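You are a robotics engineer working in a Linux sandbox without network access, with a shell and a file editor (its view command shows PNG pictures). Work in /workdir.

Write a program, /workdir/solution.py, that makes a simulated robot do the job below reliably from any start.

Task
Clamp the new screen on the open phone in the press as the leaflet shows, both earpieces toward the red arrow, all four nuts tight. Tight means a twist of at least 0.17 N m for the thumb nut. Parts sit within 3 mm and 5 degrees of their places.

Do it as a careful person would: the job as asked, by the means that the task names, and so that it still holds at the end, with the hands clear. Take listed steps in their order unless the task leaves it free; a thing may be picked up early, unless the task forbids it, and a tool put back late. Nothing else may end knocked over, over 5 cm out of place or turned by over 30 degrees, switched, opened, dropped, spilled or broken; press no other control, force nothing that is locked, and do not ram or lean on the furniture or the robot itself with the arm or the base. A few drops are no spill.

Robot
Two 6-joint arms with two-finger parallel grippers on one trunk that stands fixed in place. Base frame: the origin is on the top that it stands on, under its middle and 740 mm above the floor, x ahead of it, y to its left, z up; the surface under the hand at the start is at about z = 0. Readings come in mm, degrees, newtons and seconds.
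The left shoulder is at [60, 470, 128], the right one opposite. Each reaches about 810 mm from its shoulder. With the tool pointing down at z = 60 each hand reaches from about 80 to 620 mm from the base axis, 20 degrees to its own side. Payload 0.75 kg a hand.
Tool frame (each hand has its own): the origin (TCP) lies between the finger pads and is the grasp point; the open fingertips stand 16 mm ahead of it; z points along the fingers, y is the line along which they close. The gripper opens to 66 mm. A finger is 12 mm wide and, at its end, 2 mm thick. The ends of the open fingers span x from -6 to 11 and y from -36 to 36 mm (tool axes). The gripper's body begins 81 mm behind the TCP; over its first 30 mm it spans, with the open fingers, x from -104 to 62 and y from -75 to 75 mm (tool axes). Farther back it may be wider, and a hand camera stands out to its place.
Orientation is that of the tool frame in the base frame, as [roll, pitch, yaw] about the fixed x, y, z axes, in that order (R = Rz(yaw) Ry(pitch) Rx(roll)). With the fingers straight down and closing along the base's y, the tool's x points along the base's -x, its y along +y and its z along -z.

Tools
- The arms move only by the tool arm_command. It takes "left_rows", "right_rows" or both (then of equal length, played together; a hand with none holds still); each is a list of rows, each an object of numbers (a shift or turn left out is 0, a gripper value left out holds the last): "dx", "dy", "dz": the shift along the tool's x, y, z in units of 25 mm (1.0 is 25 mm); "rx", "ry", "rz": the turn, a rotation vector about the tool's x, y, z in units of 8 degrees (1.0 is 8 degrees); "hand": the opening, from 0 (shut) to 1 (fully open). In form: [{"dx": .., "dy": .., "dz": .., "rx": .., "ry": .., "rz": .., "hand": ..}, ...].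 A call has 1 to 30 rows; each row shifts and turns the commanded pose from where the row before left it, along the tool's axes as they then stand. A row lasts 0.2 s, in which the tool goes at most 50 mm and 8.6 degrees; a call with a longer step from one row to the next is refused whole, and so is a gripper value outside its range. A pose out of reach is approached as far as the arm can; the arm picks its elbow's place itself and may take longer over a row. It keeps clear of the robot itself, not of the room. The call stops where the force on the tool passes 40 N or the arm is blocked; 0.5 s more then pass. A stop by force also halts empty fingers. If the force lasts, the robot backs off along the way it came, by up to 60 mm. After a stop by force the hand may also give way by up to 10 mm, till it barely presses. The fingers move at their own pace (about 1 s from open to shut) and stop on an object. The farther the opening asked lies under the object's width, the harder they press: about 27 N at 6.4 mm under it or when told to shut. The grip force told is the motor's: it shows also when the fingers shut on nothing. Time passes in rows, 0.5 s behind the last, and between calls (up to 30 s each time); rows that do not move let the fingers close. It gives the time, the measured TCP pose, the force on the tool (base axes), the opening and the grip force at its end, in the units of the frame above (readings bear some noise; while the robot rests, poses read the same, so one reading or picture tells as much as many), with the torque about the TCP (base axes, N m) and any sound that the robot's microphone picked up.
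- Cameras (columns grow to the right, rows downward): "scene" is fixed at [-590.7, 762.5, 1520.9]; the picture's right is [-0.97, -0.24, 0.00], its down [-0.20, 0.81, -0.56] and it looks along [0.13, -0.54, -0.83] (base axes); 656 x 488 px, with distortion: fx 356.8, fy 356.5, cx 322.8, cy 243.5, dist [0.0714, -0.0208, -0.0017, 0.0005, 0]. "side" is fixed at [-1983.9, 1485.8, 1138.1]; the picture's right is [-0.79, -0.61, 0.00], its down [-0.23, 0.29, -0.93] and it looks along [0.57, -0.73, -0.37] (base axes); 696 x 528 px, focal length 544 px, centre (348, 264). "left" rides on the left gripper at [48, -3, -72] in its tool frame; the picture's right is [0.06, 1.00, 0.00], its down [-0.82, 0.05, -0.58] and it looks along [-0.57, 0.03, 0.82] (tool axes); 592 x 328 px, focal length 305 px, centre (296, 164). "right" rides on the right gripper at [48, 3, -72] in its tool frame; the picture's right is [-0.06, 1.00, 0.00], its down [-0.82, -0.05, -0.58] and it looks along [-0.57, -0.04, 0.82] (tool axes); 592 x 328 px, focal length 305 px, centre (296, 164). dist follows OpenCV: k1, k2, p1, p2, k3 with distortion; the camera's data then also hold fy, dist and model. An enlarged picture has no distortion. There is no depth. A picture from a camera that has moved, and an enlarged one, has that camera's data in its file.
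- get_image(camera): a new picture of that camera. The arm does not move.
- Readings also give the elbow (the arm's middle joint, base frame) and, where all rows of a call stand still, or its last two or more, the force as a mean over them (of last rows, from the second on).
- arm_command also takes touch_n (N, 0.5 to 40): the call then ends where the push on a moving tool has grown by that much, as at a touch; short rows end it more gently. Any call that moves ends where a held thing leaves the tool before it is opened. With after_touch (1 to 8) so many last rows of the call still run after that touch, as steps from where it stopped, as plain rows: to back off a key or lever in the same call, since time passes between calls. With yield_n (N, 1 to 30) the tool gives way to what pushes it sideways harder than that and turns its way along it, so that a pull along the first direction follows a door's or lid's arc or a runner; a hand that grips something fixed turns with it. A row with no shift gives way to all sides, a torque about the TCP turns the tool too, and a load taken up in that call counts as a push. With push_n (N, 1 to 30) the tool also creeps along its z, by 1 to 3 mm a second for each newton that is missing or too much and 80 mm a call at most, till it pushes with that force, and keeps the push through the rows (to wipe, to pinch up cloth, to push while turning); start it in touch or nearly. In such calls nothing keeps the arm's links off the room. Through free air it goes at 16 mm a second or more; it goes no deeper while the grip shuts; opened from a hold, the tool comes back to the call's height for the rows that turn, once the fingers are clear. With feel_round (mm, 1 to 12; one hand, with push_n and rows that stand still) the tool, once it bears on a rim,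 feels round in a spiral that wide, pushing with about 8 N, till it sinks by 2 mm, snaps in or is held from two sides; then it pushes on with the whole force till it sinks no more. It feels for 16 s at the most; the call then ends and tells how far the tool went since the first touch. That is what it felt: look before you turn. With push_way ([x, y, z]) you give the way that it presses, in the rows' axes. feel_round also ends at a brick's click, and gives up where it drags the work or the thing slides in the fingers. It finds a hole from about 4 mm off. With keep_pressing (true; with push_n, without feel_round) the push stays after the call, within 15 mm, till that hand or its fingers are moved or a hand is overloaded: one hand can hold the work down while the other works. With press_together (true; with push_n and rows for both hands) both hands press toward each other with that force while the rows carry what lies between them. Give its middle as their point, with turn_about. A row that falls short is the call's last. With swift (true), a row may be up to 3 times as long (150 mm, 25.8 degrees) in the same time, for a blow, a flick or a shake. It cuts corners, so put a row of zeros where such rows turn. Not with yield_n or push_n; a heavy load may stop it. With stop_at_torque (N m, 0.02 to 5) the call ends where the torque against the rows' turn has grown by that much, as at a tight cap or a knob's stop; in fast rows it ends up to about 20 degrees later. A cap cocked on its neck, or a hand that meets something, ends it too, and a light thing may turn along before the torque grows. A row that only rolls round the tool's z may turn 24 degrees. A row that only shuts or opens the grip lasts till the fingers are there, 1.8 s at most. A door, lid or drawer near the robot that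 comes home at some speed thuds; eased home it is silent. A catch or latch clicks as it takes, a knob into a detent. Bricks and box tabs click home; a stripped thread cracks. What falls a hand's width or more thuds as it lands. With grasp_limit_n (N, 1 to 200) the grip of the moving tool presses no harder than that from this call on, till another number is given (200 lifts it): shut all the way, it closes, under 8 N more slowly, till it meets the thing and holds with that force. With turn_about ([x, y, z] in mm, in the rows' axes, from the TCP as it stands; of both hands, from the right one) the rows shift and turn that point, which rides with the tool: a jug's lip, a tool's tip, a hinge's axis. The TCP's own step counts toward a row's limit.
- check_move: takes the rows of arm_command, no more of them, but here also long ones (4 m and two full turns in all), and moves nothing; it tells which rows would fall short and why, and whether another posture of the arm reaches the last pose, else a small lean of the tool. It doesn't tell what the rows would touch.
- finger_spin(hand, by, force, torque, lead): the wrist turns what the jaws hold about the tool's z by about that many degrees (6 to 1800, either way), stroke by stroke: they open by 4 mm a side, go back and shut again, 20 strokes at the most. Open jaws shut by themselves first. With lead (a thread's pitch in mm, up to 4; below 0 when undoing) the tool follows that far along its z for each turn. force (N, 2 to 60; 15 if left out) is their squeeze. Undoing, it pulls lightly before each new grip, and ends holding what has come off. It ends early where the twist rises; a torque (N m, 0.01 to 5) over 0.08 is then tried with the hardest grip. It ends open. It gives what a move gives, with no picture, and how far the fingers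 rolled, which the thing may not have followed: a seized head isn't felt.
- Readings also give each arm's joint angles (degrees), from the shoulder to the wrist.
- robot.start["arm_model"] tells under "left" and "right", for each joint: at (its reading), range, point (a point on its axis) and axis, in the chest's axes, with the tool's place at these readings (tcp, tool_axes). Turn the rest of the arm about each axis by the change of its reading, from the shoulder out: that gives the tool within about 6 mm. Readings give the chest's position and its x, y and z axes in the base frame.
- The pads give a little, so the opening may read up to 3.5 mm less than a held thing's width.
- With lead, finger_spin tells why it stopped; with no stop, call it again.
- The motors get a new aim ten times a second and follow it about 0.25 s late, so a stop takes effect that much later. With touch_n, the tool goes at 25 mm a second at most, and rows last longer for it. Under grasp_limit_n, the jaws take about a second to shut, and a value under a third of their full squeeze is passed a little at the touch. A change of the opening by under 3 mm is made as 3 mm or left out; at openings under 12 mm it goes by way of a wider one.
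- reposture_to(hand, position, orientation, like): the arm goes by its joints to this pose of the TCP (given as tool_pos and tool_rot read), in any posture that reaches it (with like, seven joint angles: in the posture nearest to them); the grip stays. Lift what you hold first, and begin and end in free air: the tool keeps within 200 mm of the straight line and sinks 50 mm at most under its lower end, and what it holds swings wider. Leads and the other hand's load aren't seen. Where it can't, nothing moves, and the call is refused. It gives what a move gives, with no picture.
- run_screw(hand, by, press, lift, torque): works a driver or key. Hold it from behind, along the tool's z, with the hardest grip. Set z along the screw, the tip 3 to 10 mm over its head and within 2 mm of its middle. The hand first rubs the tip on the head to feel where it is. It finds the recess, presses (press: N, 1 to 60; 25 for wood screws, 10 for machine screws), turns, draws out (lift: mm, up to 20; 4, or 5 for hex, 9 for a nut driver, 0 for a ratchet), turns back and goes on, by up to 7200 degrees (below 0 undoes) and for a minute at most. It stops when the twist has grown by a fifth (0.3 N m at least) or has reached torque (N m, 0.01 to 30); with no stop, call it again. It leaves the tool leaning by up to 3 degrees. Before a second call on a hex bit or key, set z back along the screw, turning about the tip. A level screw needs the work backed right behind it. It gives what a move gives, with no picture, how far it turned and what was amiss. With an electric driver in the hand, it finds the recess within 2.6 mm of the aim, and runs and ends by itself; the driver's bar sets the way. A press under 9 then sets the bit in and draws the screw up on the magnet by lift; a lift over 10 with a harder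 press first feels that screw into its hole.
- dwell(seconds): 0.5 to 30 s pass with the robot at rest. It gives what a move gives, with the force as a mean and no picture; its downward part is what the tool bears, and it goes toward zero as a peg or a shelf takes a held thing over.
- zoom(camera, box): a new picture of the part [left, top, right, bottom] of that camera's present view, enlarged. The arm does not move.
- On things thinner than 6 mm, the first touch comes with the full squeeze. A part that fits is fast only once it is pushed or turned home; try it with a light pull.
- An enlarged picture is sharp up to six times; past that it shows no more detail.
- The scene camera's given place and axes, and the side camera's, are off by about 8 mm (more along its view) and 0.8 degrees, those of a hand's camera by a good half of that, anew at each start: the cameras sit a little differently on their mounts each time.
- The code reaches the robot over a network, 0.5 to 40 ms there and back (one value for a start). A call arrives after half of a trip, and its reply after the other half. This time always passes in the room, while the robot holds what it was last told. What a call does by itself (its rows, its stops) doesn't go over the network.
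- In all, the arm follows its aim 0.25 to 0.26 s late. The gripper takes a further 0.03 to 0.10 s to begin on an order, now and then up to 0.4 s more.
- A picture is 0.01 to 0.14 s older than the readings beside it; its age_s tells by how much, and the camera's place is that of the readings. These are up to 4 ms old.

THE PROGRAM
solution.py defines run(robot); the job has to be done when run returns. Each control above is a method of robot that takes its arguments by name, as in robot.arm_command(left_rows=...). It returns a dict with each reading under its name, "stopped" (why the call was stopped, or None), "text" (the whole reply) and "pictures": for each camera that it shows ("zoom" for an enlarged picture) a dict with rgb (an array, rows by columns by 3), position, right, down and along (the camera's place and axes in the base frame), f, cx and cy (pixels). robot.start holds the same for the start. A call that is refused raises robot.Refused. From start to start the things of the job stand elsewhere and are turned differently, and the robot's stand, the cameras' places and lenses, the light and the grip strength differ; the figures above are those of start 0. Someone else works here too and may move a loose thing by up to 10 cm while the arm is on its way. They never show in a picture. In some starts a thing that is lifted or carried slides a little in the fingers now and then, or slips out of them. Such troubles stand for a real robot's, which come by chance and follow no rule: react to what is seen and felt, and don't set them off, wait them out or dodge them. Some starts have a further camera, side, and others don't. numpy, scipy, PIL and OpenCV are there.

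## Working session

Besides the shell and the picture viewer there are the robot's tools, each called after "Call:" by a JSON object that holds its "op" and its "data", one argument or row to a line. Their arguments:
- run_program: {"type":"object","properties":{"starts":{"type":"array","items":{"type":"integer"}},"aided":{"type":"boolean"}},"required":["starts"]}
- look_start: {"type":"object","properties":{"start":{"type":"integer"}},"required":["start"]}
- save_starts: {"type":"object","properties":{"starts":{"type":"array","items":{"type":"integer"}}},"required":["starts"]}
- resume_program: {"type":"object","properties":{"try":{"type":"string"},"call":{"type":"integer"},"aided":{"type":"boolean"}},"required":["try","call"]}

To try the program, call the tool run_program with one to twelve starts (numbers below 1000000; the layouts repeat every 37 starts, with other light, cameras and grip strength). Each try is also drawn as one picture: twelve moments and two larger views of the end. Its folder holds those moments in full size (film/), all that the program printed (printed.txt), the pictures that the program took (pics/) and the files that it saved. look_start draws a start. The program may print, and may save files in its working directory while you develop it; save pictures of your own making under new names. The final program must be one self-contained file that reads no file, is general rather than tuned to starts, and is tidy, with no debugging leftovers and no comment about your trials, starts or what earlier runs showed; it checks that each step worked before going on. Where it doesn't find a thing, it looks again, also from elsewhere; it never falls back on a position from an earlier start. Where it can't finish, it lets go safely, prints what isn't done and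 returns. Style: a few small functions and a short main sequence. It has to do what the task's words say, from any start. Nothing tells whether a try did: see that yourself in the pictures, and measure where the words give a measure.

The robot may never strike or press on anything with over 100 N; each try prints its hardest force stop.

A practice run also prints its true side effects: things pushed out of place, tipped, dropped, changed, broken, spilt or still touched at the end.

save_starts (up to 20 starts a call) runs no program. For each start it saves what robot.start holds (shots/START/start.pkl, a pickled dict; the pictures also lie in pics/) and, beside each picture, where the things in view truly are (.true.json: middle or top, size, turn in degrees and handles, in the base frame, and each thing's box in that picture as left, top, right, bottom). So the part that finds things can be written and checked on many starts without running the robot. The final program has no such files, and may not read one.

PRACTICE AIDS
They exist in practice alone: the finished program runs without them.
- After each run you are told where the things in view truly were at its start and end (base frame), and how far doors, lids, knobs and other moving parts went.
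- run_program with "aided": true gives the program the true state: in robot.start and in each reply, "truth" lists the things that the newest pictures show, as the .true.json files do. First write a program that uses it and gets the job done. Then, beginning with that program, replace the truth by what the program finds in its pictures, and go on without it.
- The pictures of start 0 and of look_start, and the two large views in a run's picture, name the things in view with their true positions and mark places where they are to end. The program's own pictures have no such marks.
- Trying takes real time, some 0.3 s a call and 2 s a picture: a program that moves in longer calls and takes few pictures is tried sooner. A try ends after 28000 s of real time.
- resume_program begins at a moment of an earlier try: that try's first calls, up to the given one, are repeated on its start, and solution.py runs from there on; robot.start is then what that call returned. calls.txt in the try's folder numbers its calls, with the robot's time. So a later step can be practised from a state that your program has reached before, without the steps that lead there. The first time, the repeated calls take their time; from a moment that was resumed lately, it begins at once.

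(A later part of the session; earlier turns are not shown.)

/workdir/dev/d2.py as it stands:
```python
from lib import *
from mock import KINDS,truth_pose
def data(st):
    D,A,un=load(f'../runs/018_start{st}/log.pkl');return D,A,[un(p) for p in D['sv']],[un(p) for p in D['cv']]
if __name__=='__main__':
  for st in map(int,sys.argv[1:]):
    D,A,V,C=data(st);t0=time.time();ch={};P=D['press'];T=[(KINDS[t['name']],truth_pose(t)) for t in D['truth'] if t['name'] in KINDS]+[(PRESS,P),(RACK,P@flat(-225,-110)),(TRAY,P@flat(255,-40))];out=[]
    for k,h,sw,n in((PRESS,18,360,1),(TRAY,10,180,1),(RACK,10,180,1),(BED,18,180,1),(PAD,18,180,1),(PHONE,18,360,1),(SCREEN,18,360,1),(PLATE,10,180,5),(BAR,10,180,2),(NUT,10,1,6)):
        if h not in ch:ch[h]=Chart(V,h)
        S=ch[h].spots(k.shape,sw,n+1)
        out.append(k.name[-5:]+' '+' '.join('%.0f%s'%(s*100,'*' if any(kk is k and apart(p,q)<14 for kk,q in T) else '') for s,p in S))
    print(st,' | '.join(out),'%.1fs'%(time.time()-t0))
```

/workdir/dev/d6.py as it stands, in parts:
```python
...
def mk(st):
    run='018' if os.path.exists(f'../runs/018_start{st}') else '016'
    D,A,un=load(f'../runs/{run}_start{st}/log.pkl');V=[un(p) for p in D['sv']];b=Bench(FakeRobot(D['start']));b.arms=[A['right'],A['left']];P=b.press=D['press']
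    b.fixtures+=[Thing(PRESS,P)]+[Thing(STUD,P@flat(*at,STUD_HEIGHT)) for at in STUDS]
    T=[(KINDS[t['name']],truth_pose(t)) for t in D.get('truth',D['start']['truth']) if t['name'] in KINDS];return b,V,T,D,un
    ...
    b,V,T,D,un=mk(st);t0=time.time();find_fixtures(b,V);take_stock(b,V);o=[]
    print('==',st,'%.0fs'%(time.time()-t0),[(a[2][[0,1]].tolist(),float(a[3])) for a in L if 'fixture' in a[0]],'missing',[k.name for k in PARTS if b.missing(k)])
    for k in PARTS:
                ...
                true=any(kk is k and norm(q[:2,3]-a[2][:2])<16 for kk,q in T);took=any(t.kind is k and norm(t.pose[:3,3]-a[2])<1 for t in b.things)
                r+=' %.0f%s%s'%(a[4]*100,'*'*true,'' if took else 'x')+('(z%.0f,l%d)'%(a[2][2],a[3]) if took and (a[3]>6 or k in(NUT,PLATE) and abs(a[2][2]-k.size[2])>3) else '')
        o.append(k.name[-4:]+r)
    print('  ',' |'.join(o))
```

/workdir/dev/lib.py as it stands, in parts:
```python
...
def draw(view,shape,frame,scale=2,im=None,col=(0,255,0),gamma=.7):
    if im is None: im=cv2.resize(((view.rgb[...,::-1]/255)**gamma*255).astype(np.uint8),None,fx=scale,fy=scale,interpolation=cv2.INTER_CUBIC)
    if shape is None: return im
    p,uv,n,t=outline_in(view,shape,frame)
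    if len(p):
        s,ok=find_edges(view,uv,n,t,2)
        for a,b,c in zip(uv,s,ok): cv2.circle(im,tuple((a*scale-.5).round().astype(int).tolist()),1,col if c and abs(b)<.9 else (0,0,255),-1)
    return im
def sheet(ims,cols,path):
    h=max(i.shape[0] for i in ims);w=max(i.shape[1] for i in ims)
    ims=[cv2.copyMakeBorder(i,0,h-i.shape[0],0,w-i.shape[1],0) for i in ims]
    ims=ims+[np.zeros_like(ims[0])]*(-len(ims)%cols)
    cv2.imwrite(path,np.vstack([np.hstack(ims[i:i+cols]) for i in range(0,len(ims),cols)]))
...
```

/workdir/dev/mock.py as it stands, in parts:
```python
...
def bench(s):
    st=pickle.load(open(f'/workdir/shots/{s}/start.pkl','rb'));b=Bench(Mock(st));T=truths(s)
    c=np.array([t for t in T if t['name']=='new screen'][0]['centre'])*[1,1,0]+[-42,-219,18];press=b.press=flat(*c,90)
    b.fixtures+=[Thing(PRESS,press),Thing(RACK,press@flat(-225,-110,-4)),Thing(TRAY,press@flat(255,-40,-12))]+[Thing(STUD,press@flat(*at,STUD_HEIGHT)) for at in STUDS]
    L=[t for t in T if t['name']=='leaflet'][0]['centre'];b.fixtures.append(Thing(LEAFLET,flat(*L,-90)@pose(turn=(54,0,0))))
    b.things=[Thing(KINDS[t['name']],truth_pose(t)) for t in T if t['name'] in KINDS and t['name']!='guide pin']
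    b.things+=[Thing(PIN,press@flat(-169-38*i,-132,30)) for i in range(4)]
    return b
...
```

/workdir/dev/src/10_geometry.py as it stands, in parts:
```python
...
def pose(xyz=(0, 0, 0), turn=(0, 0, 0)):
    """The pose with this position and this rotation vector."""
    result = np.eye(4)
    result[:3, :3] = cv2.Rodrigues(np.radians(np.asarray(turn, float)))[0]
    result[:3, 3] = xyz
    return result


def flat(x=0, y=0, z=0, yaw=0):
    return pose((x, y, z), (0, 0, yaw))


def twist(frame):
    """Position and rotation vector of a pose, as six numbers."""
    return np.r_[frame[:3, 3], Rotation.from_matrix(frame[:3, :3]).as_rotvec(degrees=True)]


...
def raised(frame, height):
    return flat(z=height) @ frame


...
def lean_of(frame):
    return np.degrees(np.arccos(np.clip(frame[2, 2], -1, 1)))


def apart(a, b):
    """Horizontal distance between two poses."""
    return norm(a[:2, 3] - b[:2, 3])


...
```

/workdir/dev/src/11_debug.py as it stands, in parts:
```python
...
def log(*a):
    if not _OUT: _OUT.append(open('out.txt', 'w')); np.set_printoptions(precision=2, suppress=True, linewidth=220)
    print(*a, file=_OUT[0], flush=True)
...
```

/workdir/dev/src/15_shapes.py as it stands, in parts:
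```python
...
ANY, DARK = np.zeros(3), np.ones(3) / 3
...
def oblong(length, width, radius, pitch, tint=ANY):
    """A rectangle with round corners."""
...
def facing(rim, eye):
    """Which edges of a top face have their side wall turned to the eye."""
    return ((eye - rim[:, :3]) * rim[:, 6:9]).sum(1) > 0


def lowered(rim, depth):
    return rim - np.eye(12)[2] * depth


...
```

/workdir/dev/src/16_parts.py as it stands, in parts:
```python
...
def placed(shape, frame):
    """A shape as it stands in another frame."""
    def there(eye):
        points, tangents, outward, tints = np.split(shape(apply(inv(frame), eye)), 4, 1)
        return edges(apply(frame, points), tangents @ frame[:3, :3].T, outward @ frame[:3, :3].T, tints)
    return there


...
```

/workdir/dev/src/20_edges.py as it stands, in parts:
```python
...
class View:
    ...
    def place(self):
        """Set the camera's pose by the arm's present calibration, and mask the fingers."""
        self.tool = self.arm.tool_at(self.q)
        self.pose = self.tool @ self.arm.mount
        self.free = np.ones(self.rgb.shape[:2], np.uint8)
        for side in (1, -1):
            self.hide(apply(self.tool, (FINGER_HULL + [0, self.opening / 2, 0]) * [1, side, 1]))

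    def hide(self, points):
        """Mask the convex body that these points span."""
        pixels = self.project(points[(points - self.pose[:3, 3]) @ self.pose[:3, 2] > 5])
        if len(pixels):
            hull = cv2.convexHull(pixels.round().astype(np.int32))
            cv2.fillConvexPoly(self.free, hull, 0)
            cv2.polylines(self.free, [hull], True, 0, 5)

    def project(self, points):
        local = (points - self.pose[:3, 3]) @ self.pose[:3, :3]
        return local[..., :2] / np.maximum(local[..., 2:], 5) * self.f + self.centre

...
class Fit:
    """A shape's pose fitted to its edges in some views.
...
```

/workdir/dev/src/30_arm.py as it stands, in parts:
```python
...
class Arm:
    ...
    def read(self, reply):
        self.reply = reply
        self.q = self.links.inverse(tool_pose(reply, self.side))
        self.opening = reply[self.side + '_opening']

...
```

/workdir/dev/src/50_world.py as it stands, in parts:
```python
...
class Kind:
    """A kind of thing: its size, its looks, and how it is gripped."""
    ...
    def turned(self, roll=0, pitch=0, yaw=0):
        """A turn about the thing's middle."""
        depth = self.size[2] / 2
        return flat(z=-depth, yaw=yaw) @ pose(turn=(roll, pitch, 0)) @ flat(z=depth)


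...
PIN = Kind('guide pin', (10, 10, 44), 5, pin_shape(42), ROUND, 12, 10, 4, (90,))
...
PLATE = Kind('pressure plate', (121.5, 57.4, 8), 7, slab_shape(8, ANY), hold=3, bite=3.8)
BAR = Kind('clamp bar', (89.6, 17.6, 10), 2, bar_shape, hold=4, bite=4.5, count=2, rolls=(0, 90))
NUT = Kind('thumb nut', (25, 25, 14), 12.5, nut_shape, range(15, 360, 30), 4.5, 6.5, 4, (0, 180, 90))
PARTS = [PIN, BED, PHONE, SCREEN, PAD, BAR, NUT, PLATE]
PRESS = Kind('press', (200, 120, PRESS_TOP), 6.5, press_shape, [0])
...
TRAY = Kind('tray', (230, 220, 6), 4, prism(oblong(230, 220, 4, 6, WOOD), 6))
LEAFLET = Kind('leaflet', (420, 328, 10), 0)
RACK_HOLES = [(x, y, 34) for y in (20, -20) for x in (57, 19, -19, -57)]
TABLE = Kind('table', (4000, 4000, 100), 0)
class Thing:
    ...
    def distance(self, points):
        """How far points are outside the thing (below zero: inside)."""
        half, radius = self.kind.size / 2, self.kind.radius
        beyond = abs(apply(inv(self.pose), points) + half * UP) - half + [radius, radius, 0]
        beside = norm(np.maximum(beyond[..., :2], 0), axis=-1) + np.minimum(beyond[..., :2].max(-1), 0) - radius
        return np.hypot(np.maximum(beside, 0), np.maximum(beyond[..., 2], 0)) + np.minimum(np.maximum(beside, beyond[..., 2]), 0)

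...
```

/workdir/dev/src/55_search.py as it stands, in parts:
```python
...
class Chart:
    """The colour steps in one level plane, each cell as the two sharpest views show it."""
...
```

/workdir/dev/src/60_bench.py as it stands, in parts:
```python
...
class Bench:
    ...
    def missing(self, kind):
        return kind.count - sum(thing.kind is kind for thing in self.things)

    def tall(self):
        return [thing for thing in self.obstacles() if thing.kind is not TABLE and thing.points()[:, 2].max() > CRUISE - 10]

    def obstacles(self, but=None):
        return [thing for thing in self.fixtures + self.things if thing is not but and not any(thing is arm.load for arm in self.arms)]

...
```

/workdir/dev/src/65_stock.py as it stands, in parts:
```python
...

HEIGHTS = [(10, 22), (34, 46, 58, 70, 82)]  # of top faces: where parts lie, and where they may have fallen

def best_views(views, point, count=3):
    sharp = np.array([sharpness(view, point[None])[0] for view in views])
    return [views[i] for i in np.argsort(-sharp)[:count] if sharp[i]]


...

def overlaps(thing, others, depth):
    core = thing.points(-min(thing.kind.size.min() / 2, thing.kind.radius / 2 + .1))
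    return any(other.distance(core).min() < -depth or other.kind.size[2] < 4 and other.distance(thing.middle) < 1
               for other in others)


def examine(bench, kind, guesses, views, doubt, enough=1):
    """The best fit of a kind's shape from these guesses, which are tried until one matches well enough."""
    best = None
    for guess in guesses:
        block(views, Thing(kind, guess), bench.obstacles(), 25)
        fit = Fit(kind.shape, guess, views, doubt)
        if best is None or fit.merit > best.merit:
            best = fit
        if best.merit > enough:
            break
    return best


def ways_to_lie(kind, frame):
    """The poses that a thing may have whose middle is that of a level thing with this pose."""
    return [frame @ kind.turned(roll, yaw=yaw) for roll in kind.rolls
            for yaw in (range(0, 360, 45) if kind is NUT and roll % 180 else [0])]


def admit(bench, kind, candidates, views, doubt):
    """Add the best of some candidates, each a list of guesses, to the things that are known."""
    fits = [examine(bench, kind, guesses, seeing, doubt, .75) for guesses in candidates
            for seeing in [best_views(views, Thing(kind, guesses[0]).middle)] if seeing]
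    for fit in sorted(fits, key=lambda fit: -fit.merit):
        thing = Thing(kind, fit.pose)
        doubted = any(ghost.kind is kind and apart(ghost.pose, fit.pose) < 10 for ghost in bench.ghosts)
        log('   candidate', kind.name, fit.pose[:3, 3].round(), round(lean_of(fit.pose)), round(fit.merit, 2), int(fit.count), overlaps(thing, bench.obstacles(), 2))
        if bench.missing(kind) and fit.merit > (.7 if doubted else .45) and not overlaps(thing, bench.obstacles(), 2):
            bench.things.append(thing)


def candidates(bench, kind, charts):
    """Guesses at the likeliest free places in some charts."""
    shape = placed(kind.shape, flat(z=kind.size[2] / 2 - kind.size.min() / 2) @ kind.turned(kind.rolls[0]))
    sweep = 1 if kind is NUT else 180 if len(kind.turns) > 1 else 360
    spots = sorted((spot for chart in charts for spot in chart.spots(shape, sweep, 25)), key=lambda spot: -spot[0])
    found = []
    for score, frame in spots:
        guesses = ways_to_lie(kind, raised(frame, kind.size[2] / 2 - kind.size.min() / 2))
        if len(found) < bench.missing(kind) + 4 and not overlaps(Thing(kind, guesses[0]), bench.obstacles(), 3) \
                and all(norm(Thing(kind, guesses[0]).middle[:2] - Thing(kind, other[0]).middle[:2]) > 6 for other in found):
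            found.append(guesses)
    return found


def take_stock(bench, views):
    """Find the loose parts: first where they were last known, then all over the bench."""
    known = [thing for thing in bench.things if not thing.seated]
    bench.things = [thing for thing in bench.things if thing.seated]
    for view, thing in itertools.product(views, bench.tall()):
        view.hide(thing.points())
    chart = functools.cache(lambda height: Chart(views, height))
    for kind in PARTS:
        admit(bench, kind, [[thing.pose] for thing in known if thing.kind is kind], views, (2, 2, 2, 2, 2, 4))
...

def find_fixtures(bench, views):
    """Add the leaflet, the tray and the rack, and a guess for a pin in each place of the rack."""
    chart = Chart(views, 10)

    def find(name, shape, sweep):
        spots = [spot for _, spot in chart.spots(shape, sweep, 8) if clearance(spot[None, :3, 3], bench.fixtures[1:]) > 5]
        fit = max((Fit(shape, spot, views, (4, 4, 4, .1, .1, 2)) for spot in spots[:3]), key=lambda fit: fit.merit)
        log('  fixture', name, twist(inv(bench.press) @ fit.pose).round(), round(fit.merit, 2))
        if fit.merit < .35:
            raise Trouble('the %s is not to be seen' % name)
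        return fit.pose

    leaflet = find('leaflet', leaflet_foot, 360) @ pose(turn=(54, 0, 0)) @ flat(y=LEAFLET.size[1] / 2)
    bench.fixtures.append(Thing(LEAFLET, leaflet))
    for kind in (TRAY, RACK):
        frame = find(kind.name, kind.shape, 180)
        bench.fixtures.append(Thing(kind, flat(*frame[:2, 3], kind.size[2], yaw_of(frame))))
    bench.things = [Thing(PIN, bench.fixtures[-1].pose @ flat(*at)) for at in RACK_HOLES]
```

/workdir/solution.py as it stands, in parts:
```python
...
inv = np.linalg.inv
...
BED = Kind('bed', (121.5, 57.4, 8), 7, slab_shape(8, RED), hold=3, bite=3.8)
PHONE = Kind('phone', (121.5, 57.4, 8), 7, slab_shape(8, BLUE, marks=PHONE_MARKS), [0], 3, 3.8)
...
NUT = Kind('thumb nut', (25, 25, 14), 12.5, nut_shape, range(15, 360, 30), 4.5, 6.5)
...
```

```bash
cd /workdir/dev; cat > ed.py <<'E'
def sub(f,a,b,n=1):
    f=f if '/' in f or not f[0].isdigit() else 'src/'+f
    s=open(f).read();assert a in s,(f,a);assert n==0 or s.count(a)==n,(f,a,s.count(a));open(f,'w').write(s.replace(a,b))
def between(f,a,z,b):
    f='src/'+f;s=open(f).read();i=s.index(a);j=s.index(z,i+1) if z else len(s);open(f,'w').write(s[:i]+b+s[j:])
E
python - <<'E'
from ed import *
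between('65_stock.py','def overlaps','def examine','''def overlaps(thing, others, depth):
    """Whether a thing reaches this deep into another one, or another's middle lies in it."""
    points = thing.points(-thing.kind.radius / 3)
    return any(other.distance(points).min() < -depth or thing.distance(other.middle) < 0
               or other.distance(thing.middle) < 1 for other in others)


''')
between('65_stock.py','def ways_to_lie','def find_fixtures','''def ways_to_lie(kind, frame):
    """The poses that a thing may have whose middle is that of a level thing with this pose."""
    return [frame @ kind.turned(roll, yaw=yaw) for roll in kind.rolls
            for yaw in (range(0, 360, 45) if kind is NUT and roll % 180 else [0, 180] if len(kind.turns) == 1 else [0])]


def admit(bench, kind, candidates, views, doubt, solid):
    """Add the best of some candidates, each a list of guesses, to the things that are known."""
    fits = [examine(bench, kind, guesses, seeing, doubt, .85) for guesses in candidates
            for seeing in [best_views(views, Thing(kind, guesses[0]).middle)] if seeing]
    for fit in sorted(fits, key=lambda fit: -fit.merit):
        thing = Thing(kind, fit.pose)
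        doubted = any(ghost.kind is kind and apart(ghost.pose, fit.pose) < 10 for ghost in bench.ghosts)
        log('   candidate', kind.name, fit.pose[:3, 3].round(), round(lean_of(fit.pose)), round(fit.merit, 2), int(fit.count), overlaps(thing, solid + bench.things, 3))
        if bench.missing(kind) and fit.merit > (.75 if doubted else .55) and not overlaps(thing, solid + bench.things, 3):
            bench.things.append(thing)


def candidates(bench, kind, charts):
    """Guesses at the likeliest free places in some charts."""
    level = flat(z=kind.size[2] / 2 - kind.size.min() / 2)
    shape, sweep = placed(kind.shape, level @ kind.turned(kind.rolls[0])), 1 if kind is NUT else 360 / min(len(kind.turns), 2)
    spots = sorted((spot for chart in charts for spot in chart.spots(shape, sweep, 25)), key=lambda spot: -spot[0])
    guesses = (ways_to_lie(kind, frame @ level) for _, frame in spots)
    free = (ways for ways in guesses if not overlaps(Thing(kind, ways[0]), bench.obstacles(), 4))
    return list(itertools.islice(free, 2 * bench.missing(kind) + 5))


def take_stock(bench, views):
    """Find the loose parts: first where they were last known, then all over the bench."""
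    known = [thing for thing in bench.things if not thing.seated]
    bench.things = [thing for thing in bench.things if thing.seated]
    for view, thing in itertools.product(views, bench.tall()):
        view.hide(thing.points())
    chart = functools.cache(lambda height: Chart(views, height))
    for kind in PARTS:
        admit(bench, kind, [[thing.pose] for thing in known if thing.kind is kind], views, (2, 2, 1, .5, .5, 3), [])
    for kind, (heights, tilt) in itertools.product(PARTS, LEVELS):
        if bench.missing(kind):
            doubt = (4, 4, 4, tilt, tilt, 4)
            admit(bench, kind, candidates(bench, kind, map(chart, heights)), views, doubt, bench.fixtures)


''')
sub('65_stock.py',"HEIGHTS = [(10, 22), (34, 46, 58, 70, 82)]  # of top faces: where parts lie, and where they may have fallen","LEVELS = [((10, 21), .5), ((10, 21, 32, 44, 56, 68, 80), 8)]  # heights and tilt of parts as they lie, and as they may fall")
E
(python d6.py 0 1 2 3 5 7 4 6 8 12 > /tmp/o1 &  python d6.py 9 10 11 13 15 17 14 16 18 19 > /tmp/o2; wait; cat /tmp/o1 /tmp/o2 | sed -e 's/\[(\[.*\])\] //' -e 's/, 0\.[0-9]*)\] miss/ miss/')
```

```text
== 0 36s [([-0.0, -172.0], 0.8), ([255.0, -40.0], 0.68), ([-225.0, -110.0] missing []
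    pin 79* 68* 66* 63* |bed 65* 49x 41x 40x |hone 77* 61x 47x 31x |reen 98* 33x |pad 71* 34x | bar 92* 73* 48x 44x | nut 96* 91* 89*(z18,l0) 55(z15,l90) 48x 41x 32x |late 85*(z14,l0) 73x 52x
== 1 33s [([12.0, -161.0], 0.74), ([256.0, -40.0], 0.65), ([-225.0, -111.0] missing []
    pin 81* 78* 73* 71* |bed 63* 52x 50x 48x 44x |hone 82* 55x 39x |reen 98* 62x |pad 72* 37x | bar 81* 77(z15,l90) 71x 60*x 60*x 42x 36x | nut 91*(z24,l0) 89* 89* 84* 64*x 49x 44x 38x |late 77* 55x 54x 52x 45x
== 2 34s [([-0.0, -167.0], 0.81), ([255.0, -39.0], 0.61), ([-225.0, -110.0] missing []
    pin 82* 77* 77* 71* |bed 57* 49x 48x 48x 41x |hone 80* 41x |reen 88* 69x 42x 33x |pad 65* 32x | bar 81* 64(z9,l90) 63*x 63*x 48x 42x | nut 97* 96*(z23,l0) 92* 91*(z22,l0) 81*x 36x |late 67(z12,l0) 61x 61x 35x
== 3 33s [([21.0, -168.0], 0.77), ([255.0, -40.0], 0.64), ([-225.0, -111.0] missing []
    pin 90* 84* 82* 78* |bed 73* 51x 40x 37x |hone 78* 56x |reen 98* 68x 35x |pad 69* | bar 76* 74* 56x 55x 44x 42x | nut 95* 93*(z21,l0) 85* 84* 44x 42x |late 57(z18,l0) 49x 46x 39x 34x
== 5 43s [([-581.0, -154.0], 0.77), ([256.0, -38.0], 0.59), ([-225.0, -110.0] missing ['thumb nut']
    pin 80* 77* 70* 69* |bed 69 67*x 56x 50x 41x 40x |hone 67* 57x 43x 31x |reen 88* 33x |pad 68* | bar 80*(z11,l90) 74* 68*x 53x 42x | nut 93* 88* 80* 47x 45*x 44*x 41x 40x 38x 35x 31x 52x 47*x 42x 42x 33x 33x |late 76(z23,l0) 65*x 50x 46x 44x 42x 34x
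== 7 67s [([-75.0, -151.0], 0.81), ([256.0, -40.0], 0.65), ([-225.0, -111.0] missing []
    pin 83* 80* 59* 31x 52x 50x 49x 45x 43x 42x 42x 59(z17,l101) 53x 51x 50x 44x 41x 38x |bed 52x 51*x 44x 42x 38x 80*(z23,l10) 74*x 48x 36x |hone 54x 39x 33x 61 59x 56x 40*x |reen 44x 43x 36x 34x 74(z40,l8) 65x 63x 51x |pad 69* | bar 83(z13,l90) 75* 70*x 70*x 67x 47x 42x | nut 95* 95* 92* 51x 50x 42x 86*(z28,l2) 57*x 38x 36x 34x |late 70* 63x 56*x 53x 36x
== 4 30s [([12.0, -164.0], 0.74), ([256.0, -41.0], 0.57), ([-225.0, -111.0] missing []
    pin 83* 81* 79* 76* |bed 65* 55x 54x 48x 34x 31x |hone 86* 54x 44x |reen 99* |pad 61 45*x 36x | bar 72*(z8,l90) 67* 49x 34x 33x | nut 97* 96* 95* 82* 80x 79x |late 68* 58x 57x 53x 47x 42x
== 6 33s [([-1.0, -171.0], 0.77), ([255.0, -40.0], 0.57), ([-226.0, -110.0] missing []
    pin 80* 69* 69* 59* |bed 68* 56x 54x 38x |hone 76* 61x 35x 32x 31x |reen 98* 42x |pad 74* | bar 60*(z17,l90) 60* 59*x 50x 49x 45x | nut 93* 91*(z19,l0) 86* 85* 50*x 32x |late 86* 71x 60x 51x
== 8 27s [([252.0, 407.0], 0.72), ([255.0, -39.0], 0.62), ([-226.0, -111.0] missing []
    pin 88* 85 83 78* |bed 60* 49x 47x 45x 33x |hone 84* 39x 38x |reen 83* 71x 40x 35x |pad 62* | bar 92* 85* 40x 39x 35x | nut 95* 92 85(z22,l0) 79* 77x 55x 47x |late 66 62x 62*x 61*x 59x 52x
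== 12 13s [([0.0, -171.0], 0.77), ([256.0, -39.0], 0.57), ([-225.0, -109.0] missing []
    pin 77* 73* 73* 72* |bed 72* 53x 34x |hone 74* 55x 41x 31x |reen 99* 40x |pad 78* 35x | bar 92* 88* 46x 44x | nut 96* 95 95* 88 32x |late 77* 60x 51x
== 9 36s [([-25.0, -167.0], 0.82), ([255.0, -40.0], 0.65), ([-225.0, -111.0] missing []
    pin 79* 79* 78* 78* |bed 64* 55x 52x 52x 48x 46x 44x |hone 74* 59x 49x 34x |reen 99* 46x |pad 74* 33x | bar 90* 67*(z19,l90) 55x | nut 96* 89* 88* 73*(z20,l0) 56x 45x |late 83* 75*x 66x 60*x 50x 38x
== 10 33s [([-0.0, -171.0], 0.86), ([255.0, -40.0], 0.57), ([-225.0, -111.0] missing []
    pin 83* 82* 79* 68* |bed 70* 52x 42x 41x 34x |hone 85* 58x 37x |reen 99* 46x 31x |pad 63* 35x 31x | bar 91* 84* 81*x 78*x 58x 51x 38x | nut 97* 96* 94*(z22,l0) 89* 57x 55x 52x |late 57(z22,l0) 35x 33x
== 11 33s [([-0.0, -172.0], 0.8), ([255.0, -41.0], 0.64), ([-225.0, -110.0] missing []
    pin 81* 81* 79* 76* |bed 68 65*x 48x 48x 40x 36x |hone 79* 58x 47x |reen 99* |pad 73* | bar 78* 65*(z20,l90) 47x 37x | nut 96* 93* 90* 88* |late 85(z23,l0) 57x 49x
== 13 32s [([-21.0, -160.0], 0.79), ([255.0, -40.0], 0.63), ([-225.0, -111.0] missing []
    pin 84* 82* 78* 63* |bed 92* 60x 57x 52x 38x |hone 83* 50x 45x |reen 97* 65x 43x 41x 33x |pad 60* 36x 35x | bar 86(z8,l90) 66* 64*x 64*x 55x | nut 94* 94*(z-0,l180) 93* 91*(z23,l0) 34x |late 91(z25,l0) 73x 63x 56*x 52x 50x
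== 15 30s [([1.0, -172.0], 0.78), ([258.0, -39.0], 0.4), ([-224.0, -111.0] missing []
    pin 78* 67* 61* 61* |bed 64* 45x 42x |hone 74* 53x 36x |reen 99* 45x 41x |pad 97* | bar 90* 67* 53x 35x | nut 93* 92* 89* 88* 42x |late 60*(z15,l0) 60*x 40x 40x
== 17 34s [([3.0, -172.0], 0.73), ([255.0, -40.0], 0.59), ([-224.0, -110.0] missing []
    pin 90* 86* 77* 74* |bed 76* 45x 43x 43x |hone 74* 65x |reen 99* 40x |pad 75* | bar 72* 69* 59x 53x 46x 46x 44x 34x | nut 96* 93* 91* 79* 44x 38x |late 92*(z12,l0) 50x 43x
== 14 41s [([-584.0, -156.0], 0.77), ([256.0, -38.0], 0.53), ([-225.0, -111.0] missing []
    pin 84* 80* 72* 71* |bed 62* 55x 51x 46x 42x 41x 38x |hone 67* 59x 50x 34x |reen 99* 72x 43x 34x |pad 73* 36x | bar 57*(z14,l90) 55* 48x 40x | nut 97(z21,l0) 89* 88(z24,l0) 86 40x 32x |late 44x 43x 38x 31x 89*(z9,l9) 69x 52x
== 16 30s [([-583.0, -152.0], 0.77), ([255.0, -40.0], 0.54), ([-225.0, -110.0] missing []
    pin 77* 75* 72* 71* |bed 74* 36x 35x |hone 75* 59x 40x 31x |reen 99* 33x |pad 71* 39x | bar 78* 63*(z12,l91) 46x 43x | nut 97* 96* 92* 84* 47x 41x 39x 38x 32x |late 62* 50x 41x 39x
== 18 32s [([-589.0, -156.0], 0.76), ([256.0, -39.0], 0.52), ([-226.0, -109.0] missing []
    pin 87* 85* 72* 71* |bed 67* 49x 48x 43x 37x |hone 76* 57x 48x |reen 99* 36x 32x |pad 70* | bar 73* 70* 51x 45x 42x 39x | nut 96* 92* 90* 70*(z18,l0) 66*x 66*x 63x |late 64* 63x 50x 50x 43x 40x
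== 19 31s [([-11.0, -160.0], 0.78), ([255.0, -40.0], 0.71), ([-225.0, -111.0] missing []
    pin 81 77 68* 64 |bed 73* 58x 39x 36x 31x |hone 85* 51x 42x |reen 98* |pad 64* 36x 36x 32x 31x 31x | bar 95* 94* 58x 55x | nut 96 95 95 90(z25,l0) 74x 37x 34x |late 67* 60x 51x 50x 35x 33x
```

```bash
cd /workdir/dev; python - <<'E'
from ed import *
between('65_stock.py','def ways_to_lie','def find_fixtures','''def support(bench, point):
    """The height of what a thing would rest on at this place."""
    return max(TRAY_RESTS if thing.kind is TRAY else thing.pose[2, 3] for thing in bench.obstacles()
               if thing.distance(np.r_[point[:2], thing.pose[2, 3]]) < 3)


def admit(bench, kind, candidates, views, doubt, solid):
    """Add the best of some candidates, pairs of score and pose, to the things that are known."""
    rated = []
    for score, frame in candidates:
        seeing = best_views(views, Thing(kind, frame).middle)
        if seeing:
            fit = examine(bench, kind, [frame, frame @ flat(yaw=180)][:1 + (len(kind.turns) == 1)], seeing, doubt)
            doubted = any(ghost.kind is kind and apart(ghost.pose, fit.pose) < 10 for ghost in bench.ghosts)
            rated.append((score + fit.merit - .3 * doubted, Thing(kind, fit.pose), score))
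    for rating, thing, score in sorted(rated, key=lambda pair: -pair[0]):
        log('   candidate', kind.name, thing.pose[:3, 3].round(), round(lean_of(thing.pose)), round(rating, 2), round(score, 2), overlaps(thing, solid + bench.things, 3))
        if bench.missing(kind) and rating > 1.05 and not overlaps(thing, solid + bench.things, 3):
            bench.things.append(thing)


def candidates(bench, kind, charts, resting):
    """The likeliest free places in some charts."""
    height = kind.size.min()
    lying = flat(z=(kind.size[2] - height) / 2) @ kind.turned(90 if kind is PIN else 0)
    sweep = 1 if kind is NUT else 360 / min(len(kind.turns), 2)
    spots = [spot for chart in charts for spot in chart.spots(placed(kind.shape, lying), sweep, 25)]
    for score, frame in sorted(spots, key=lambda spot: -spot[0]):
        drop = frame[2, 3] - height - support(bench, frame[:3, 3]) if resting else 0
        frame = raised(frame, -drop) @ lying
        if abs(drop) < 9 and not overlaps(Thing(kind, frame), bench.obstacles(), 4):
            yield score, frame


def take_stock(bench, views):
    """Find the loose parts: first where they were last known, then all over the bench."""
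    known = [thing for thing in bench.things if not thing.seated]
    bench.things = [thing for thing in bench.things if thing.seated]
    for view, thing in itertools.product(views, bench.tall()):
        view.hide(thing.points())
    chart = functools.cache(lambda height: Chart(views, height))
    for kind in PARTS:
        admit(bench, kind, [(.55, thing.pose) for thing in known if thing.kind is kind], views, (2, 2, 1, .5, .5, 3), [])
    for (heights, doubt, resting), kind in itertools.product(LEVELS, PARTS):
        if bench.missing(kind):
            likeliest = itertools.islice(candidates(bench, kind, map(chart, heights), resting), 2 * bench.missing(kind) + 4)
            admit(bench, kind, likeliest, views, doubt, bench.fixtures)


''')
sub('65_stock.py',"LEVELS = [((10, 21), .5), ((10, 21, 32, 44, 56, 68, 80), 8)]  # heights and tilt of parts as they lie, and as they may fall","""LEVELS = [((10, 21), (3, 3, .7, .3, .3, 3), True),  # chart heights and doubt for parts that rest level,
          (range(10, 90, 11), (4, 4, 4, 8, 8, 4), False)]  # and for those that lean or have fallen""")
sub('65_stock.py',"key=lambda fit: fit.merit)\n        log","key=lambda fit: fit.count)\n        log")
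sub('50_world.py',"PAD, BAR, NUT, PLATE]","PAD, BAR, PLATE, NUT]")
sub('50_world.py',"RACK_HOLES =","TRAY_RESTS = 14  # the parts lie on blocks of this height\nRACK_HOLES =")
sub('./d6.py',"a[4]>.3","a[4]>.95")
sub('./d6.py',"r+=' %.0f%s%s'%(a[4]*100,","r+=' %.0f+%.0f%s%s'%(a[5]*100,(a[4]-a[5])*100,")
sub('./d6.py',"[(a[2][[0,1]].tolist(),float(a[3])) for a in L if 'fixture' in a[0]]","[a[2][0] for a in L if 'fixture' in a[0]][0]")
sub('./d6.py',"        o.append(k.name[-4:]+r)","        if k is not PIN or len(r)>30:o.append(k.name[-4:]+r)")
E
(python d6.py 0 1 2 3 5 7 4 6 8 12 > /tmp/o1 &  python d6.py 9 10 11 13 15 17 14 16 18 19 > /tmp/o2; wait; cat /tmp/o1 /tmp/o2 )
```

```text
== 0 26s -0.0 missing []
   bed 85+66* |hone 83+77* 60+61x |reen 90+98* |pad 86+72* | bar 87+91* 79+72* |late 90+53(z25,l0) 78+62x 86+49x 87+44*x 71+49x 73+43x | nut 80+96* 84+91* 80+91* 75+39* 62+40x
== 1 23s 12.0 missing []
   bed 84+64* |hone 84+82* 59+53x |reen 93+97* 53+45x |pad 69+73* | bar 84+80* 78+61* 52+56x 55+47x |late 81+57(z30,l0) 92+45x 85+51*x 81+54x 66+49x 69+46x | nut 84+87* 78+87* 74+90*(z24,l0) 70+79*
== 2 27s -0.0 missing []
   bed 78+54* 56+52x 48+49x |hone 88+80* 58+40x |reen 90+88* |pad 80+65* | bar 93+81* 80+63* |late 90+66(z25,l0) 83+42*x 66+43x 62+37x | nut 87+97* 87+91* 80+88* 81+50*
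== 3 24s 21.0 missing []
   bed 82+64* |hone 88+78* 57+57x |reen 92+98* |pad 82+69* | bar 92+74* 89+76* 55+41x |late 91+82(z24,l0) 88+77*x 81+56x 85+41x 79+45x | nut 83+95* 83+87* 78+84* 89+68*
== 5 26s 0.0 missing []
   bed 86+64* 44+52x |hone 81+67* 59+47x |reen 90+88* |pad 86+68* | bar 92+74* 92+53* 59+49x |late 91+60(z25,l0) 77+64x 73+63*x 76+54x 61+56x 61+40x | nut 84+87* 72+93* 70+80* 72+48* 63+35x
== 7 35s -75.0 missing []
    pin 55+83* 55+80* 55+59* 79+58(z19,l90) 78+53x 75+51x 81+41x 76+22x |bed 81+55* |hone 57+57 |reen 59+37x 82+77* 72+74x 75+64x 67+62x |pad 80+73* | bar 92+70* 91+69* |late 86+71* 76+64x 82+53x 70+60x 62+41x 59+43x | nut 83+95* 81+95* 78+92* 76+87*(z28,l0) 56+44x
== 4 28s 12.0 missing []
   bed 84+63* 47+54x |hone 87+86* 60+51x |reen 91+99* |pad 85+51* | bar 91+68* 93+63* |late 80+75(z28,l0) 88+64*x 80+51x | nut 84+97* 83+96* 79+94* 69+82* 65+42x
== 6 26s -1.0 missing []
   bed 85+68* 52+55x 47+55x |hone 86+76* 59+60x |reen 86+98* |pad 85+73* | bar 90+58* 85+55* 58+42x |late 90+84* 89+52x 61+60x 61+53x | nut 82+88* 78+91* 78+87* 69+86*
== 8 28s -157.0 missing []
   bed 85+60* 56+42x |hone 89+84* 58+40x |reen 92+80* |pad 80+62* | bar 91+93* 91+85* |late 84+65* 92+51x 78+59x 86+48x 81+48x 82+45x | nut 83+92 72+95* 77+80 71+79* 65+48x 60+38x
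== 12 27s 0.0 missing []
   bed 85+70* 53+49x |hone 84+74* 60+55x |reen 91+98* 61+38x |pad 85+78* | bar 87+91* 83+90* 58+52x 58+48x |late 79+77* 91+46x 76+59x 81+46x 60+53x 67+36x | nut 82+95 81+94* 77+97* 77+88
== 9 27s -25.0 missing []
   bed 85+65* 53+48x 48+51x |hone 84+73* 59+59x |reen 89+99* |pad 85+68* | bar 91+90* 82+52* |late 77+77(z28,l0) 69+83*x 78+71x 90+46x 81+40x 63+48x | nut 85+96* 82+89* 81+88*(z24,l0) 81+88* 55+56x
== 10 27s -0.0 missing []
   bed 87+70* |hone 86+85* 59+49x |reen 91+99* |pad 85+53* | bar 90+87* 90+81* |late 91+52* 90+51x 79+59x 85+50x 82+49x 79+50x | nut 83+97* 83+96* 83+93*(z21,l0) 78+90* 65+47x
== 11 27s -0.0 missing []
   bed 86+62* |hone 87+79* 61+57x |reen 90+99* |pad 86+72* | bar 91+78* 93+59* |late 91+54(z24,l0) 88+54*x 60+58x 61+55x 60+55x | nut 83+93* 79+96* 84+90* 78+89*
== 13 26s -21.0 missing []
   bed 85+51* 50+57x 50+54x |hone 87+83* 59+51x |reen 92+94* 55+42x |pad 79+60* | bar 92+67* 92+65* |late 91+81(z25,l0) 79+79x 87+53x 75+61x 77+49x | nut 82+93* 80+94* 81+65* 68+64*
== 15 26s 1.0 missing []
   bed 86+64* 50+48x |hone 78+74* |reen 90+99* |pad 86+97* | bar 86+89* 92+67* 58+56x |late 78+70(z29,l0) 71+63*x 77+54x 90+38x 79+42x 62+40x | nut 85+92* 72+93* 76+89* 76+88*
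== 17 25s 3.0 missing []
   bed 84+75* 47+59x |hone 81+73* 58+58x |reen 91+99* |pad 86+75* | bar 90+71* 90+69* |late 91+56(z24,l0) 68+62*x | nut 81+96* 82+92* 81+92* 70+79* 61+40x
== 14 29s 7.0 missing []
   bed 85+59* |hone 78+67* 59+56x |reen 89+98* |pad 85+73* | bar 91+56* 77+55* |late 76+77(z28,l0) 89+61x 83+56*x 76+62x 79+43x 60+50x | nut 86+80 78+85 71+89(z24,l0) 65+88*
== 16 28s 32.0 missing []
   bed 85+75* |hone 82+75* 61+58x |reen 90+99* |pad 86+67* | bar 77+78* 91+63* |late 78+72(z28,l0) 90+58x 75+60*x 83+48x 68+41x | nut 84+96* 73+97* 81+87* 70+83*
== 18 26s -5.0 missing []
   bed 82+66* 46+57x 49+49x |hone 83+77* 57+51x |reen 90+99* |pad 85+71* | bar 87+73* 85+69* |late 84+56* 90+47x 80+54x | nut 85+96* 82+92* 70+90* 77+76*
== 19 29s -11.0 missing []
   bed 87+64* 55+58x |hone 89+86* 60+51x |reen 92+97* |pad 75+64* | bar 91+94* 88+88* 52+50x 59+37x |late 91+79* 78+70x 91+49x 61+64x | nut 87+96 87+95 87+94 57+74
```

```bash
cd /workdir/dev; cat > d7.py <<'E'
from d6 import *
lib.log=lambda *a:0
def crop(v,k,P,s=4,r=70):
    c=v.project(Thing(k,P).middle);im=draw(v,k.shape,P,s);im=cv2.copyMakeBorder(im,r*s,r*s,r*s,r*s,0);x,y=(c*s).astype(int);return im[y+r*s//4:y+2*r*s-r*s//4,x:x+2*r*s]
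if __name__=='__main__':
  ims=[]
  for st,k in((2,PLATE),(13,BED),(9,BAR),(7,PHONE)):
    b,V,T,D,un=mk(st);P=[q for kk,q in T if kk is k][-1];bv=best_views(V,P[:3,3]);f=Fit(k.shape,P,bv,(3,3,.7,.3,.3,3));print(f.match,twist(inv(P)@f.pose),twist(P));ims+=[crop(v,k,f.pose,3) for v in bv]
  sheet(ims,3,'../pics/a.png')
  b,V,T,D,un=mk(8);print([(t['centre'],t['yaw']) for t in D['start']['truth'] if t['name']=='leaflet'],b.press[:3,3])
E
python d7.py
```

```text
0.5527638190954773 [-1.02 -3.73 -0.18  0.03 -0.01  0.22] [ 210. -110.    8.   -0.   -0. -174.]
0.5727272727272728 [ 1.52 -2.29 -0.11 -0.07  0.   -1.31] [433. 279.  22.   0.   0.   5.]
0.9393939393939394 [-1.21 -1.09  0.14 -0.01  0.    0.33] [ 209. -458.   10.    0.    0.  -38.]
0.6328257191201354 [ 3.47  3.15  0.44  0.14  0.1  -0.86] [330. 264.  22.   0.   0. -90.]
[([637.0, -56.0, 133.0], -90.0)] [375.04 -53.01  18.  ]
```

View /workdir/pics/a.png

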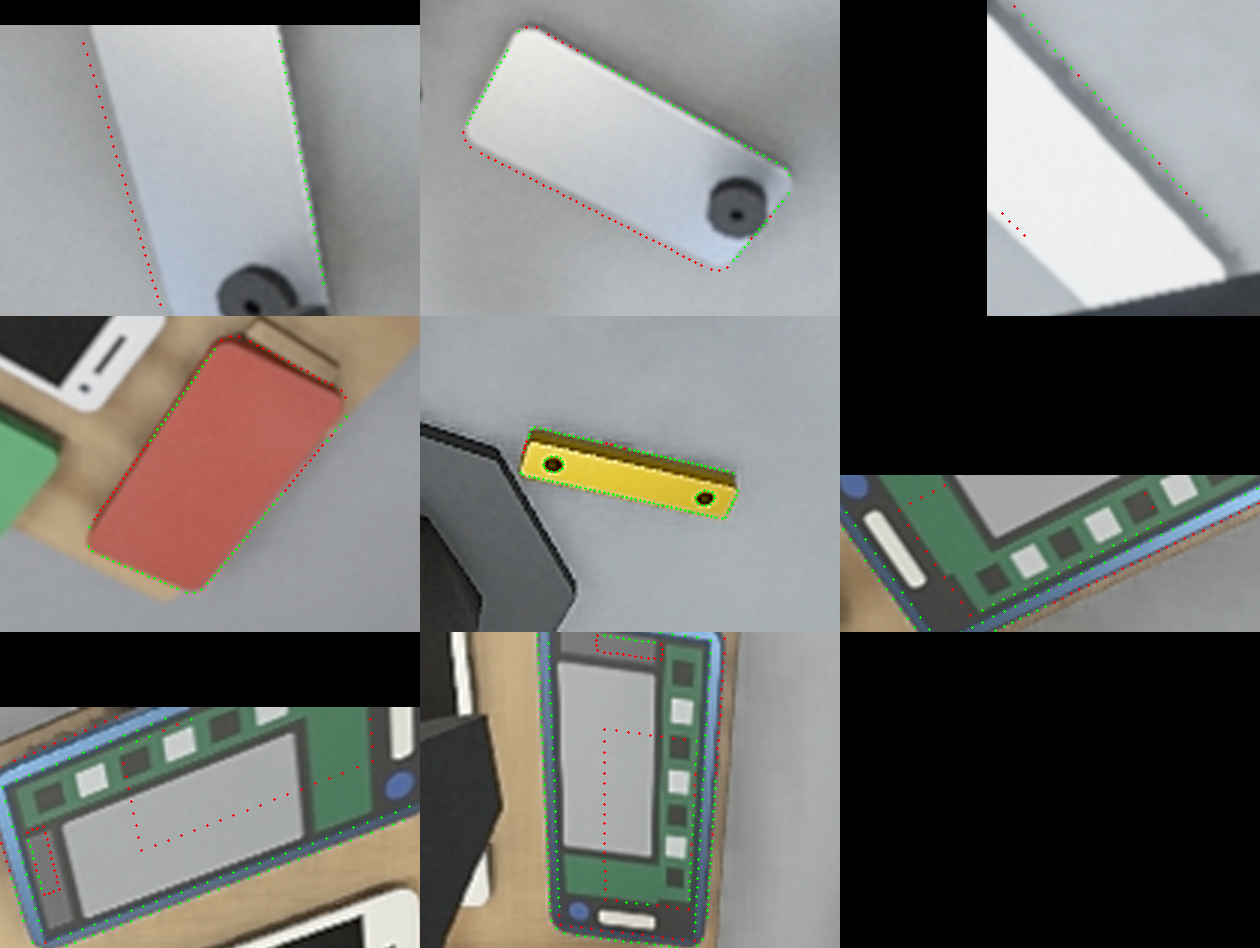

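```bash
cd /workdir/dev; cat > d8.py <<'E'
from d7 import *
RIM=oblong(121.5,57.4,7,3,ANY)
top=lambda eye:RIM+np.eye(12)[8]*(~facing(RIM,eye))[:,None]
both=lambda eye:np.vstack([top(eye),lowered(RIM[facing(RIM,eye)],8)-np.eye(12)[8]])
if __name__=='__main__':
  ims=[]
  for st in (18,6,4,8,12,14,16,19):
    b,V,T,D,un=mk(st)
    for d in D['data']:
        if d[1]=='pressure plate':
            vs=[un(p) for p in d[5]];bl=[Thing(Kind(n,s,r),p) for n,s,r,p in d[6]]
            for v in vs:v.blockers=bl
            o=''
            for sh in(PLATE.shape,top,both):
                f=Fit(sh,d[2],vs,d[4] or (2,2,1.5,3,3,1.5));o+=' | %.2f %s'%(f.match,twist(inv(d[3])@f.pose).round(1))
            print(st,d[0],len(vs),o)
            if len(ims)<12 and st in(18,6,4):ims.append(draw(vs[-1],both,f.pose,1))
  sheet(ims,3,'../pics/a.png')
  for st in (0,1,2,3,5,7,9,10,11,15,17):
    b,V,T,D,un=mk(st);P=[q for kk,q in T if kk is PLATE][-1];bv=best_views(V,P[:3,3]);print(st,*['%.2f %s'%(f.match,twist(inv(P)@f.pose)[:2].round()) for sh in(PLATE.shape,top,both) for f in [Fit(sh,P,bv,(3,3,.7,.3,.3,3))]])
E
python d8.py | cut -c1-170 | awk 'NR<=28 || !/\|/'
```

```text
18 refit 1  | 0.98 [0. 0. 0. 0. 0. 0.] | 1.00 [ 0.5 -0.   0.2 -0.3  0.4  0. ] | 0.96 [ 0.5 -0.   0.2 -0.3  0.4  0. ]
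18 refit 2  | 0.54 [ 0.  0.  0.  0. -0.  0.] | 0.56 [ 0.5 -0.   0.2 -0.2  0.4  0. ] | 0.55 [ 0.5 -0.   0.2 -0.2  0.4  0. ]
18 refit 1  | 0.34 [-0.  0.  0.  0. -0.  0.] | 0.31 [-1.6 -1.3  2.6  0.1 -0.2 -0. ] | 0.37 [ 0.3 -0.5 -1.4  5.5 -0.1 -0.1]
6 refit 1  | 0.98 [-0.  0. -0. -0.  0.  0.] | 0.98 [-0.  0. -0. -0.  0.  0.] | 0.98 [-0.  0. -0. -0.  0.  0.]
6 refit 2  | 0.54 [ 0. -0.  0. -0.  0.  0.] | 0.54 [ 0. -0.  0. -0.  0.  0.] | 0.54 [ 0. -0.  0. -0.  0.  0.]
6 refit 1  | 0.40 [ 0.  0.  0. -0. -0.  0.] | 0.40 [ 0.  0.  0. -0. -0.  0.] | 0.40 [ 0.  0.  0. -0. -0.  0.]
4 refit 1  | 0.99 [ 0.  0.  0. -0. -0. -0.] | 0.99 [ 0.  0.  0. -0. -0. -0.] | 0.99 [ 0.  0.  0. -0. -0. -0.]
4 refit 2  | 0.56 [ 0. -0.  0.  0.  0. -0.] | 0.56 [ 0. -0.  0.  0.  0. -0.] | 0.56 [ 0. -0.  0.  0.  0. -0.]
8 refit 1  | 0.99 [ 0.  0.  0. -0. -0.  0.] | 0.99 [ 0.  0.  0.  0.  0. -0.] | 0.99 [ 0.  0.  0.  0.  0. -0.]
8 refit 2  | 0.88 [ 0.  0.  0. -0.  0.  0.] | 0.88 [-0.  0. -0. -0. -0. -0.] | 0.88 [-0.  0. -0. -0. -0. -0.]
8 hold 1  | 0.92 [ 0.   0.   0.  -0.1  0.   0. ] | 0.92 [ 0.   0.   0.  -0.1  0.   0. ] | 0.92 [ 0.   0.   0.  -0.1  0.   0. ]
12 refit 1  | 0.97 [ 0. -0.  0. -0. -0. -0.] | 0.99 [-0.6  0.   0.2  0.3 -0.4  0. ] | 0.97 [-0.5  0.   0.2  0.3 -0.4  0. ]
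12 refit 2  | 0.78 [ 0. -0.  0.  0. -0.  0.] | 0.83 [-0.5 -0.   0.2 -0.4 -0.4 -0.1] | 0.82 [-0.5 -0.   0.2 -0.5 -0.4 -0.1]
12 hold 1  | 0.92 [ 0.  -0.   0.   0.1  0.   0. ] | 0.92 [ 0.  -0.   0.   0.1  0.   0. ] | 0.92 [ 0.  -0.   0.   0.1  0.   0. ]
12 hold 1  | 0.89 [ 0.  0.  0. -0.  0. -0.] | 0.89 [ 0.  0.  0. -0.  0. -0.] | 0.89 [ 0.  0.  0. -0.  0. -0.]
12 hold 1  | 0.89 [-0.1 -0.   0.   0.2 -0.  -0. ] | 0.89 [-0.1 -0.   0.   0.2 -0.  -0. ] | 0.89 [-0.1 -0.   0.   0.2 -0.  -0. ]
12 hold 1  | 0.93 [-0. -0. -0.  0. -0. -0.] | 0.93 [-0. -0. -0.  0. -0. -0.] | 0.93 [-0. -0. -0.  0. -0. -0.]
12 hold 1  | 0.87 [ 0.1  0.1  0.2 -0.1  0.2 -0.1] | 0.87 [ 0.1  0.1  0.2 -0.1  0.2 -0.1] | 0.87 [ 0.1  0.1  0.2 -0.1  0.2 -0.1]
12 hold 1  | 0.95 [-0.   0.   0.  -0.1 -0.  -0. ] | 0.95 [-0.   0.   0.  -0.1 -0.  -0. ] | 0.95 [-0.   0.   0.  -0.1 -0.  -0. ]
12 hold 1  | 0.93 [-0.7 -0.  -0.5  0.  -0.8  0. ] | 0.93 [-0.7 -0.  -0.5  0.  -0.8  0. ] | 0.93 [-0.7 -0.  -0.5  0.  -0.8  0. ]
12 hold 1  | 0.97 [ 0.1 -0.  -0.   0.   0.  -0. ] | 0.97 [ 0.1 -0.  -0.   0.   0.  -0. ] | 0.97 [ 0.1 -0.  -0.   0.   0.  -0. ]
12 hold 1  | 0.89 [ 0.  0.  0. -0.  0.  0.] | 0.89 [ 0.  0.  0. -0.  0.  0.] | 0.89 [ 0.  0.  0. -0.  0.  0.]
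12 refit 1  | 0.97 [-0.  0.  0.  0. -0.  0.] | 0.97 [-0.  0.  0.  0. -0.  0.] | 0.97 [-0.  0.  0.  0. -0.  0.]
14 refit 1  | 0.88 [-0. -0. -0.  0.  0. -0.] | 0.88 [-0. -0. -0.  0.  0. -0.] | 0.88 [-0. -0. -0.  0.  0. -0.]
14 refit 2  | 0.86 [-0. -0.  0.  0. -0.  0.] | 0.86 [-0. -0.  0.  0. -0.  0.] | 0.86 [-0. -0.  0.  0. -0.  0.]
14 hold 1  | 0.70 [ 0.4 -0.   0.2 -0.1  0.1  0.2] | 0.70 [ 0.4 -0.   0.2 -0.1  0.1  0.2] | 0.70 [ 0.4 -0.   0.2 -0.1  0.1  0.2]
14 hold 1  | 0.70 [ 0.1 -0.   0.1 -0.   0.   0.1] | 0.70 [ 0.1 -0.   0.1 -0.   0.   0.1] | 0.70 [ 0.1 -0.   0.1 -0.   0.   0.1]
14 hold 1  | 0.75 [-0.1  0.   0.  -0.3 -0.1 -0. ] | 0.75 [-0.1  0.   0.  -0.3 -0.1 -0. ] | 0.75 [-0.1  0.   0.  -0.3 -0.1 -0. ]
0 0.49 [0. 1.] 1.00 [ 1. -0.] 0.74 [ 1. -0.]
1 0.56 [-2. -0.] 0.95 [1. 0.] 0.76 [1. 0.]
2 0.55 [-1. -4.] 0.98 [-1. -0.] 0.87 [-1. -0.]
3 0.79 [1. 1.] 0.96 [1. 1.] 0.81 [1. 1.]
5 0.66 [-1. -0.] 0.83 [-0.  1.] 0.69 [-1.  1.]
7 0.73 [-2.  0.] 1.00 [-2. -0.] 0.82 [-2. -0.]
9 0.86 [-1. -3.] 0.86 [-1. -3.] 0.91 [-1. -3.]
10 0.55 [6. 0.] 0.99 [6. 2.] 0.75 [6. 2.]
11 0.56 [ 7. -2.] 0.99 [ 7. -1.] 0.74 [ 7. -1.]
15 0.55 [-1.  1.] 0.88 [3. 3.] 0.88 [3. 3.]
17 0.80 [-1.  6.] 0.76 [-1.  6.] 0.86 [-1.  6.]
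```

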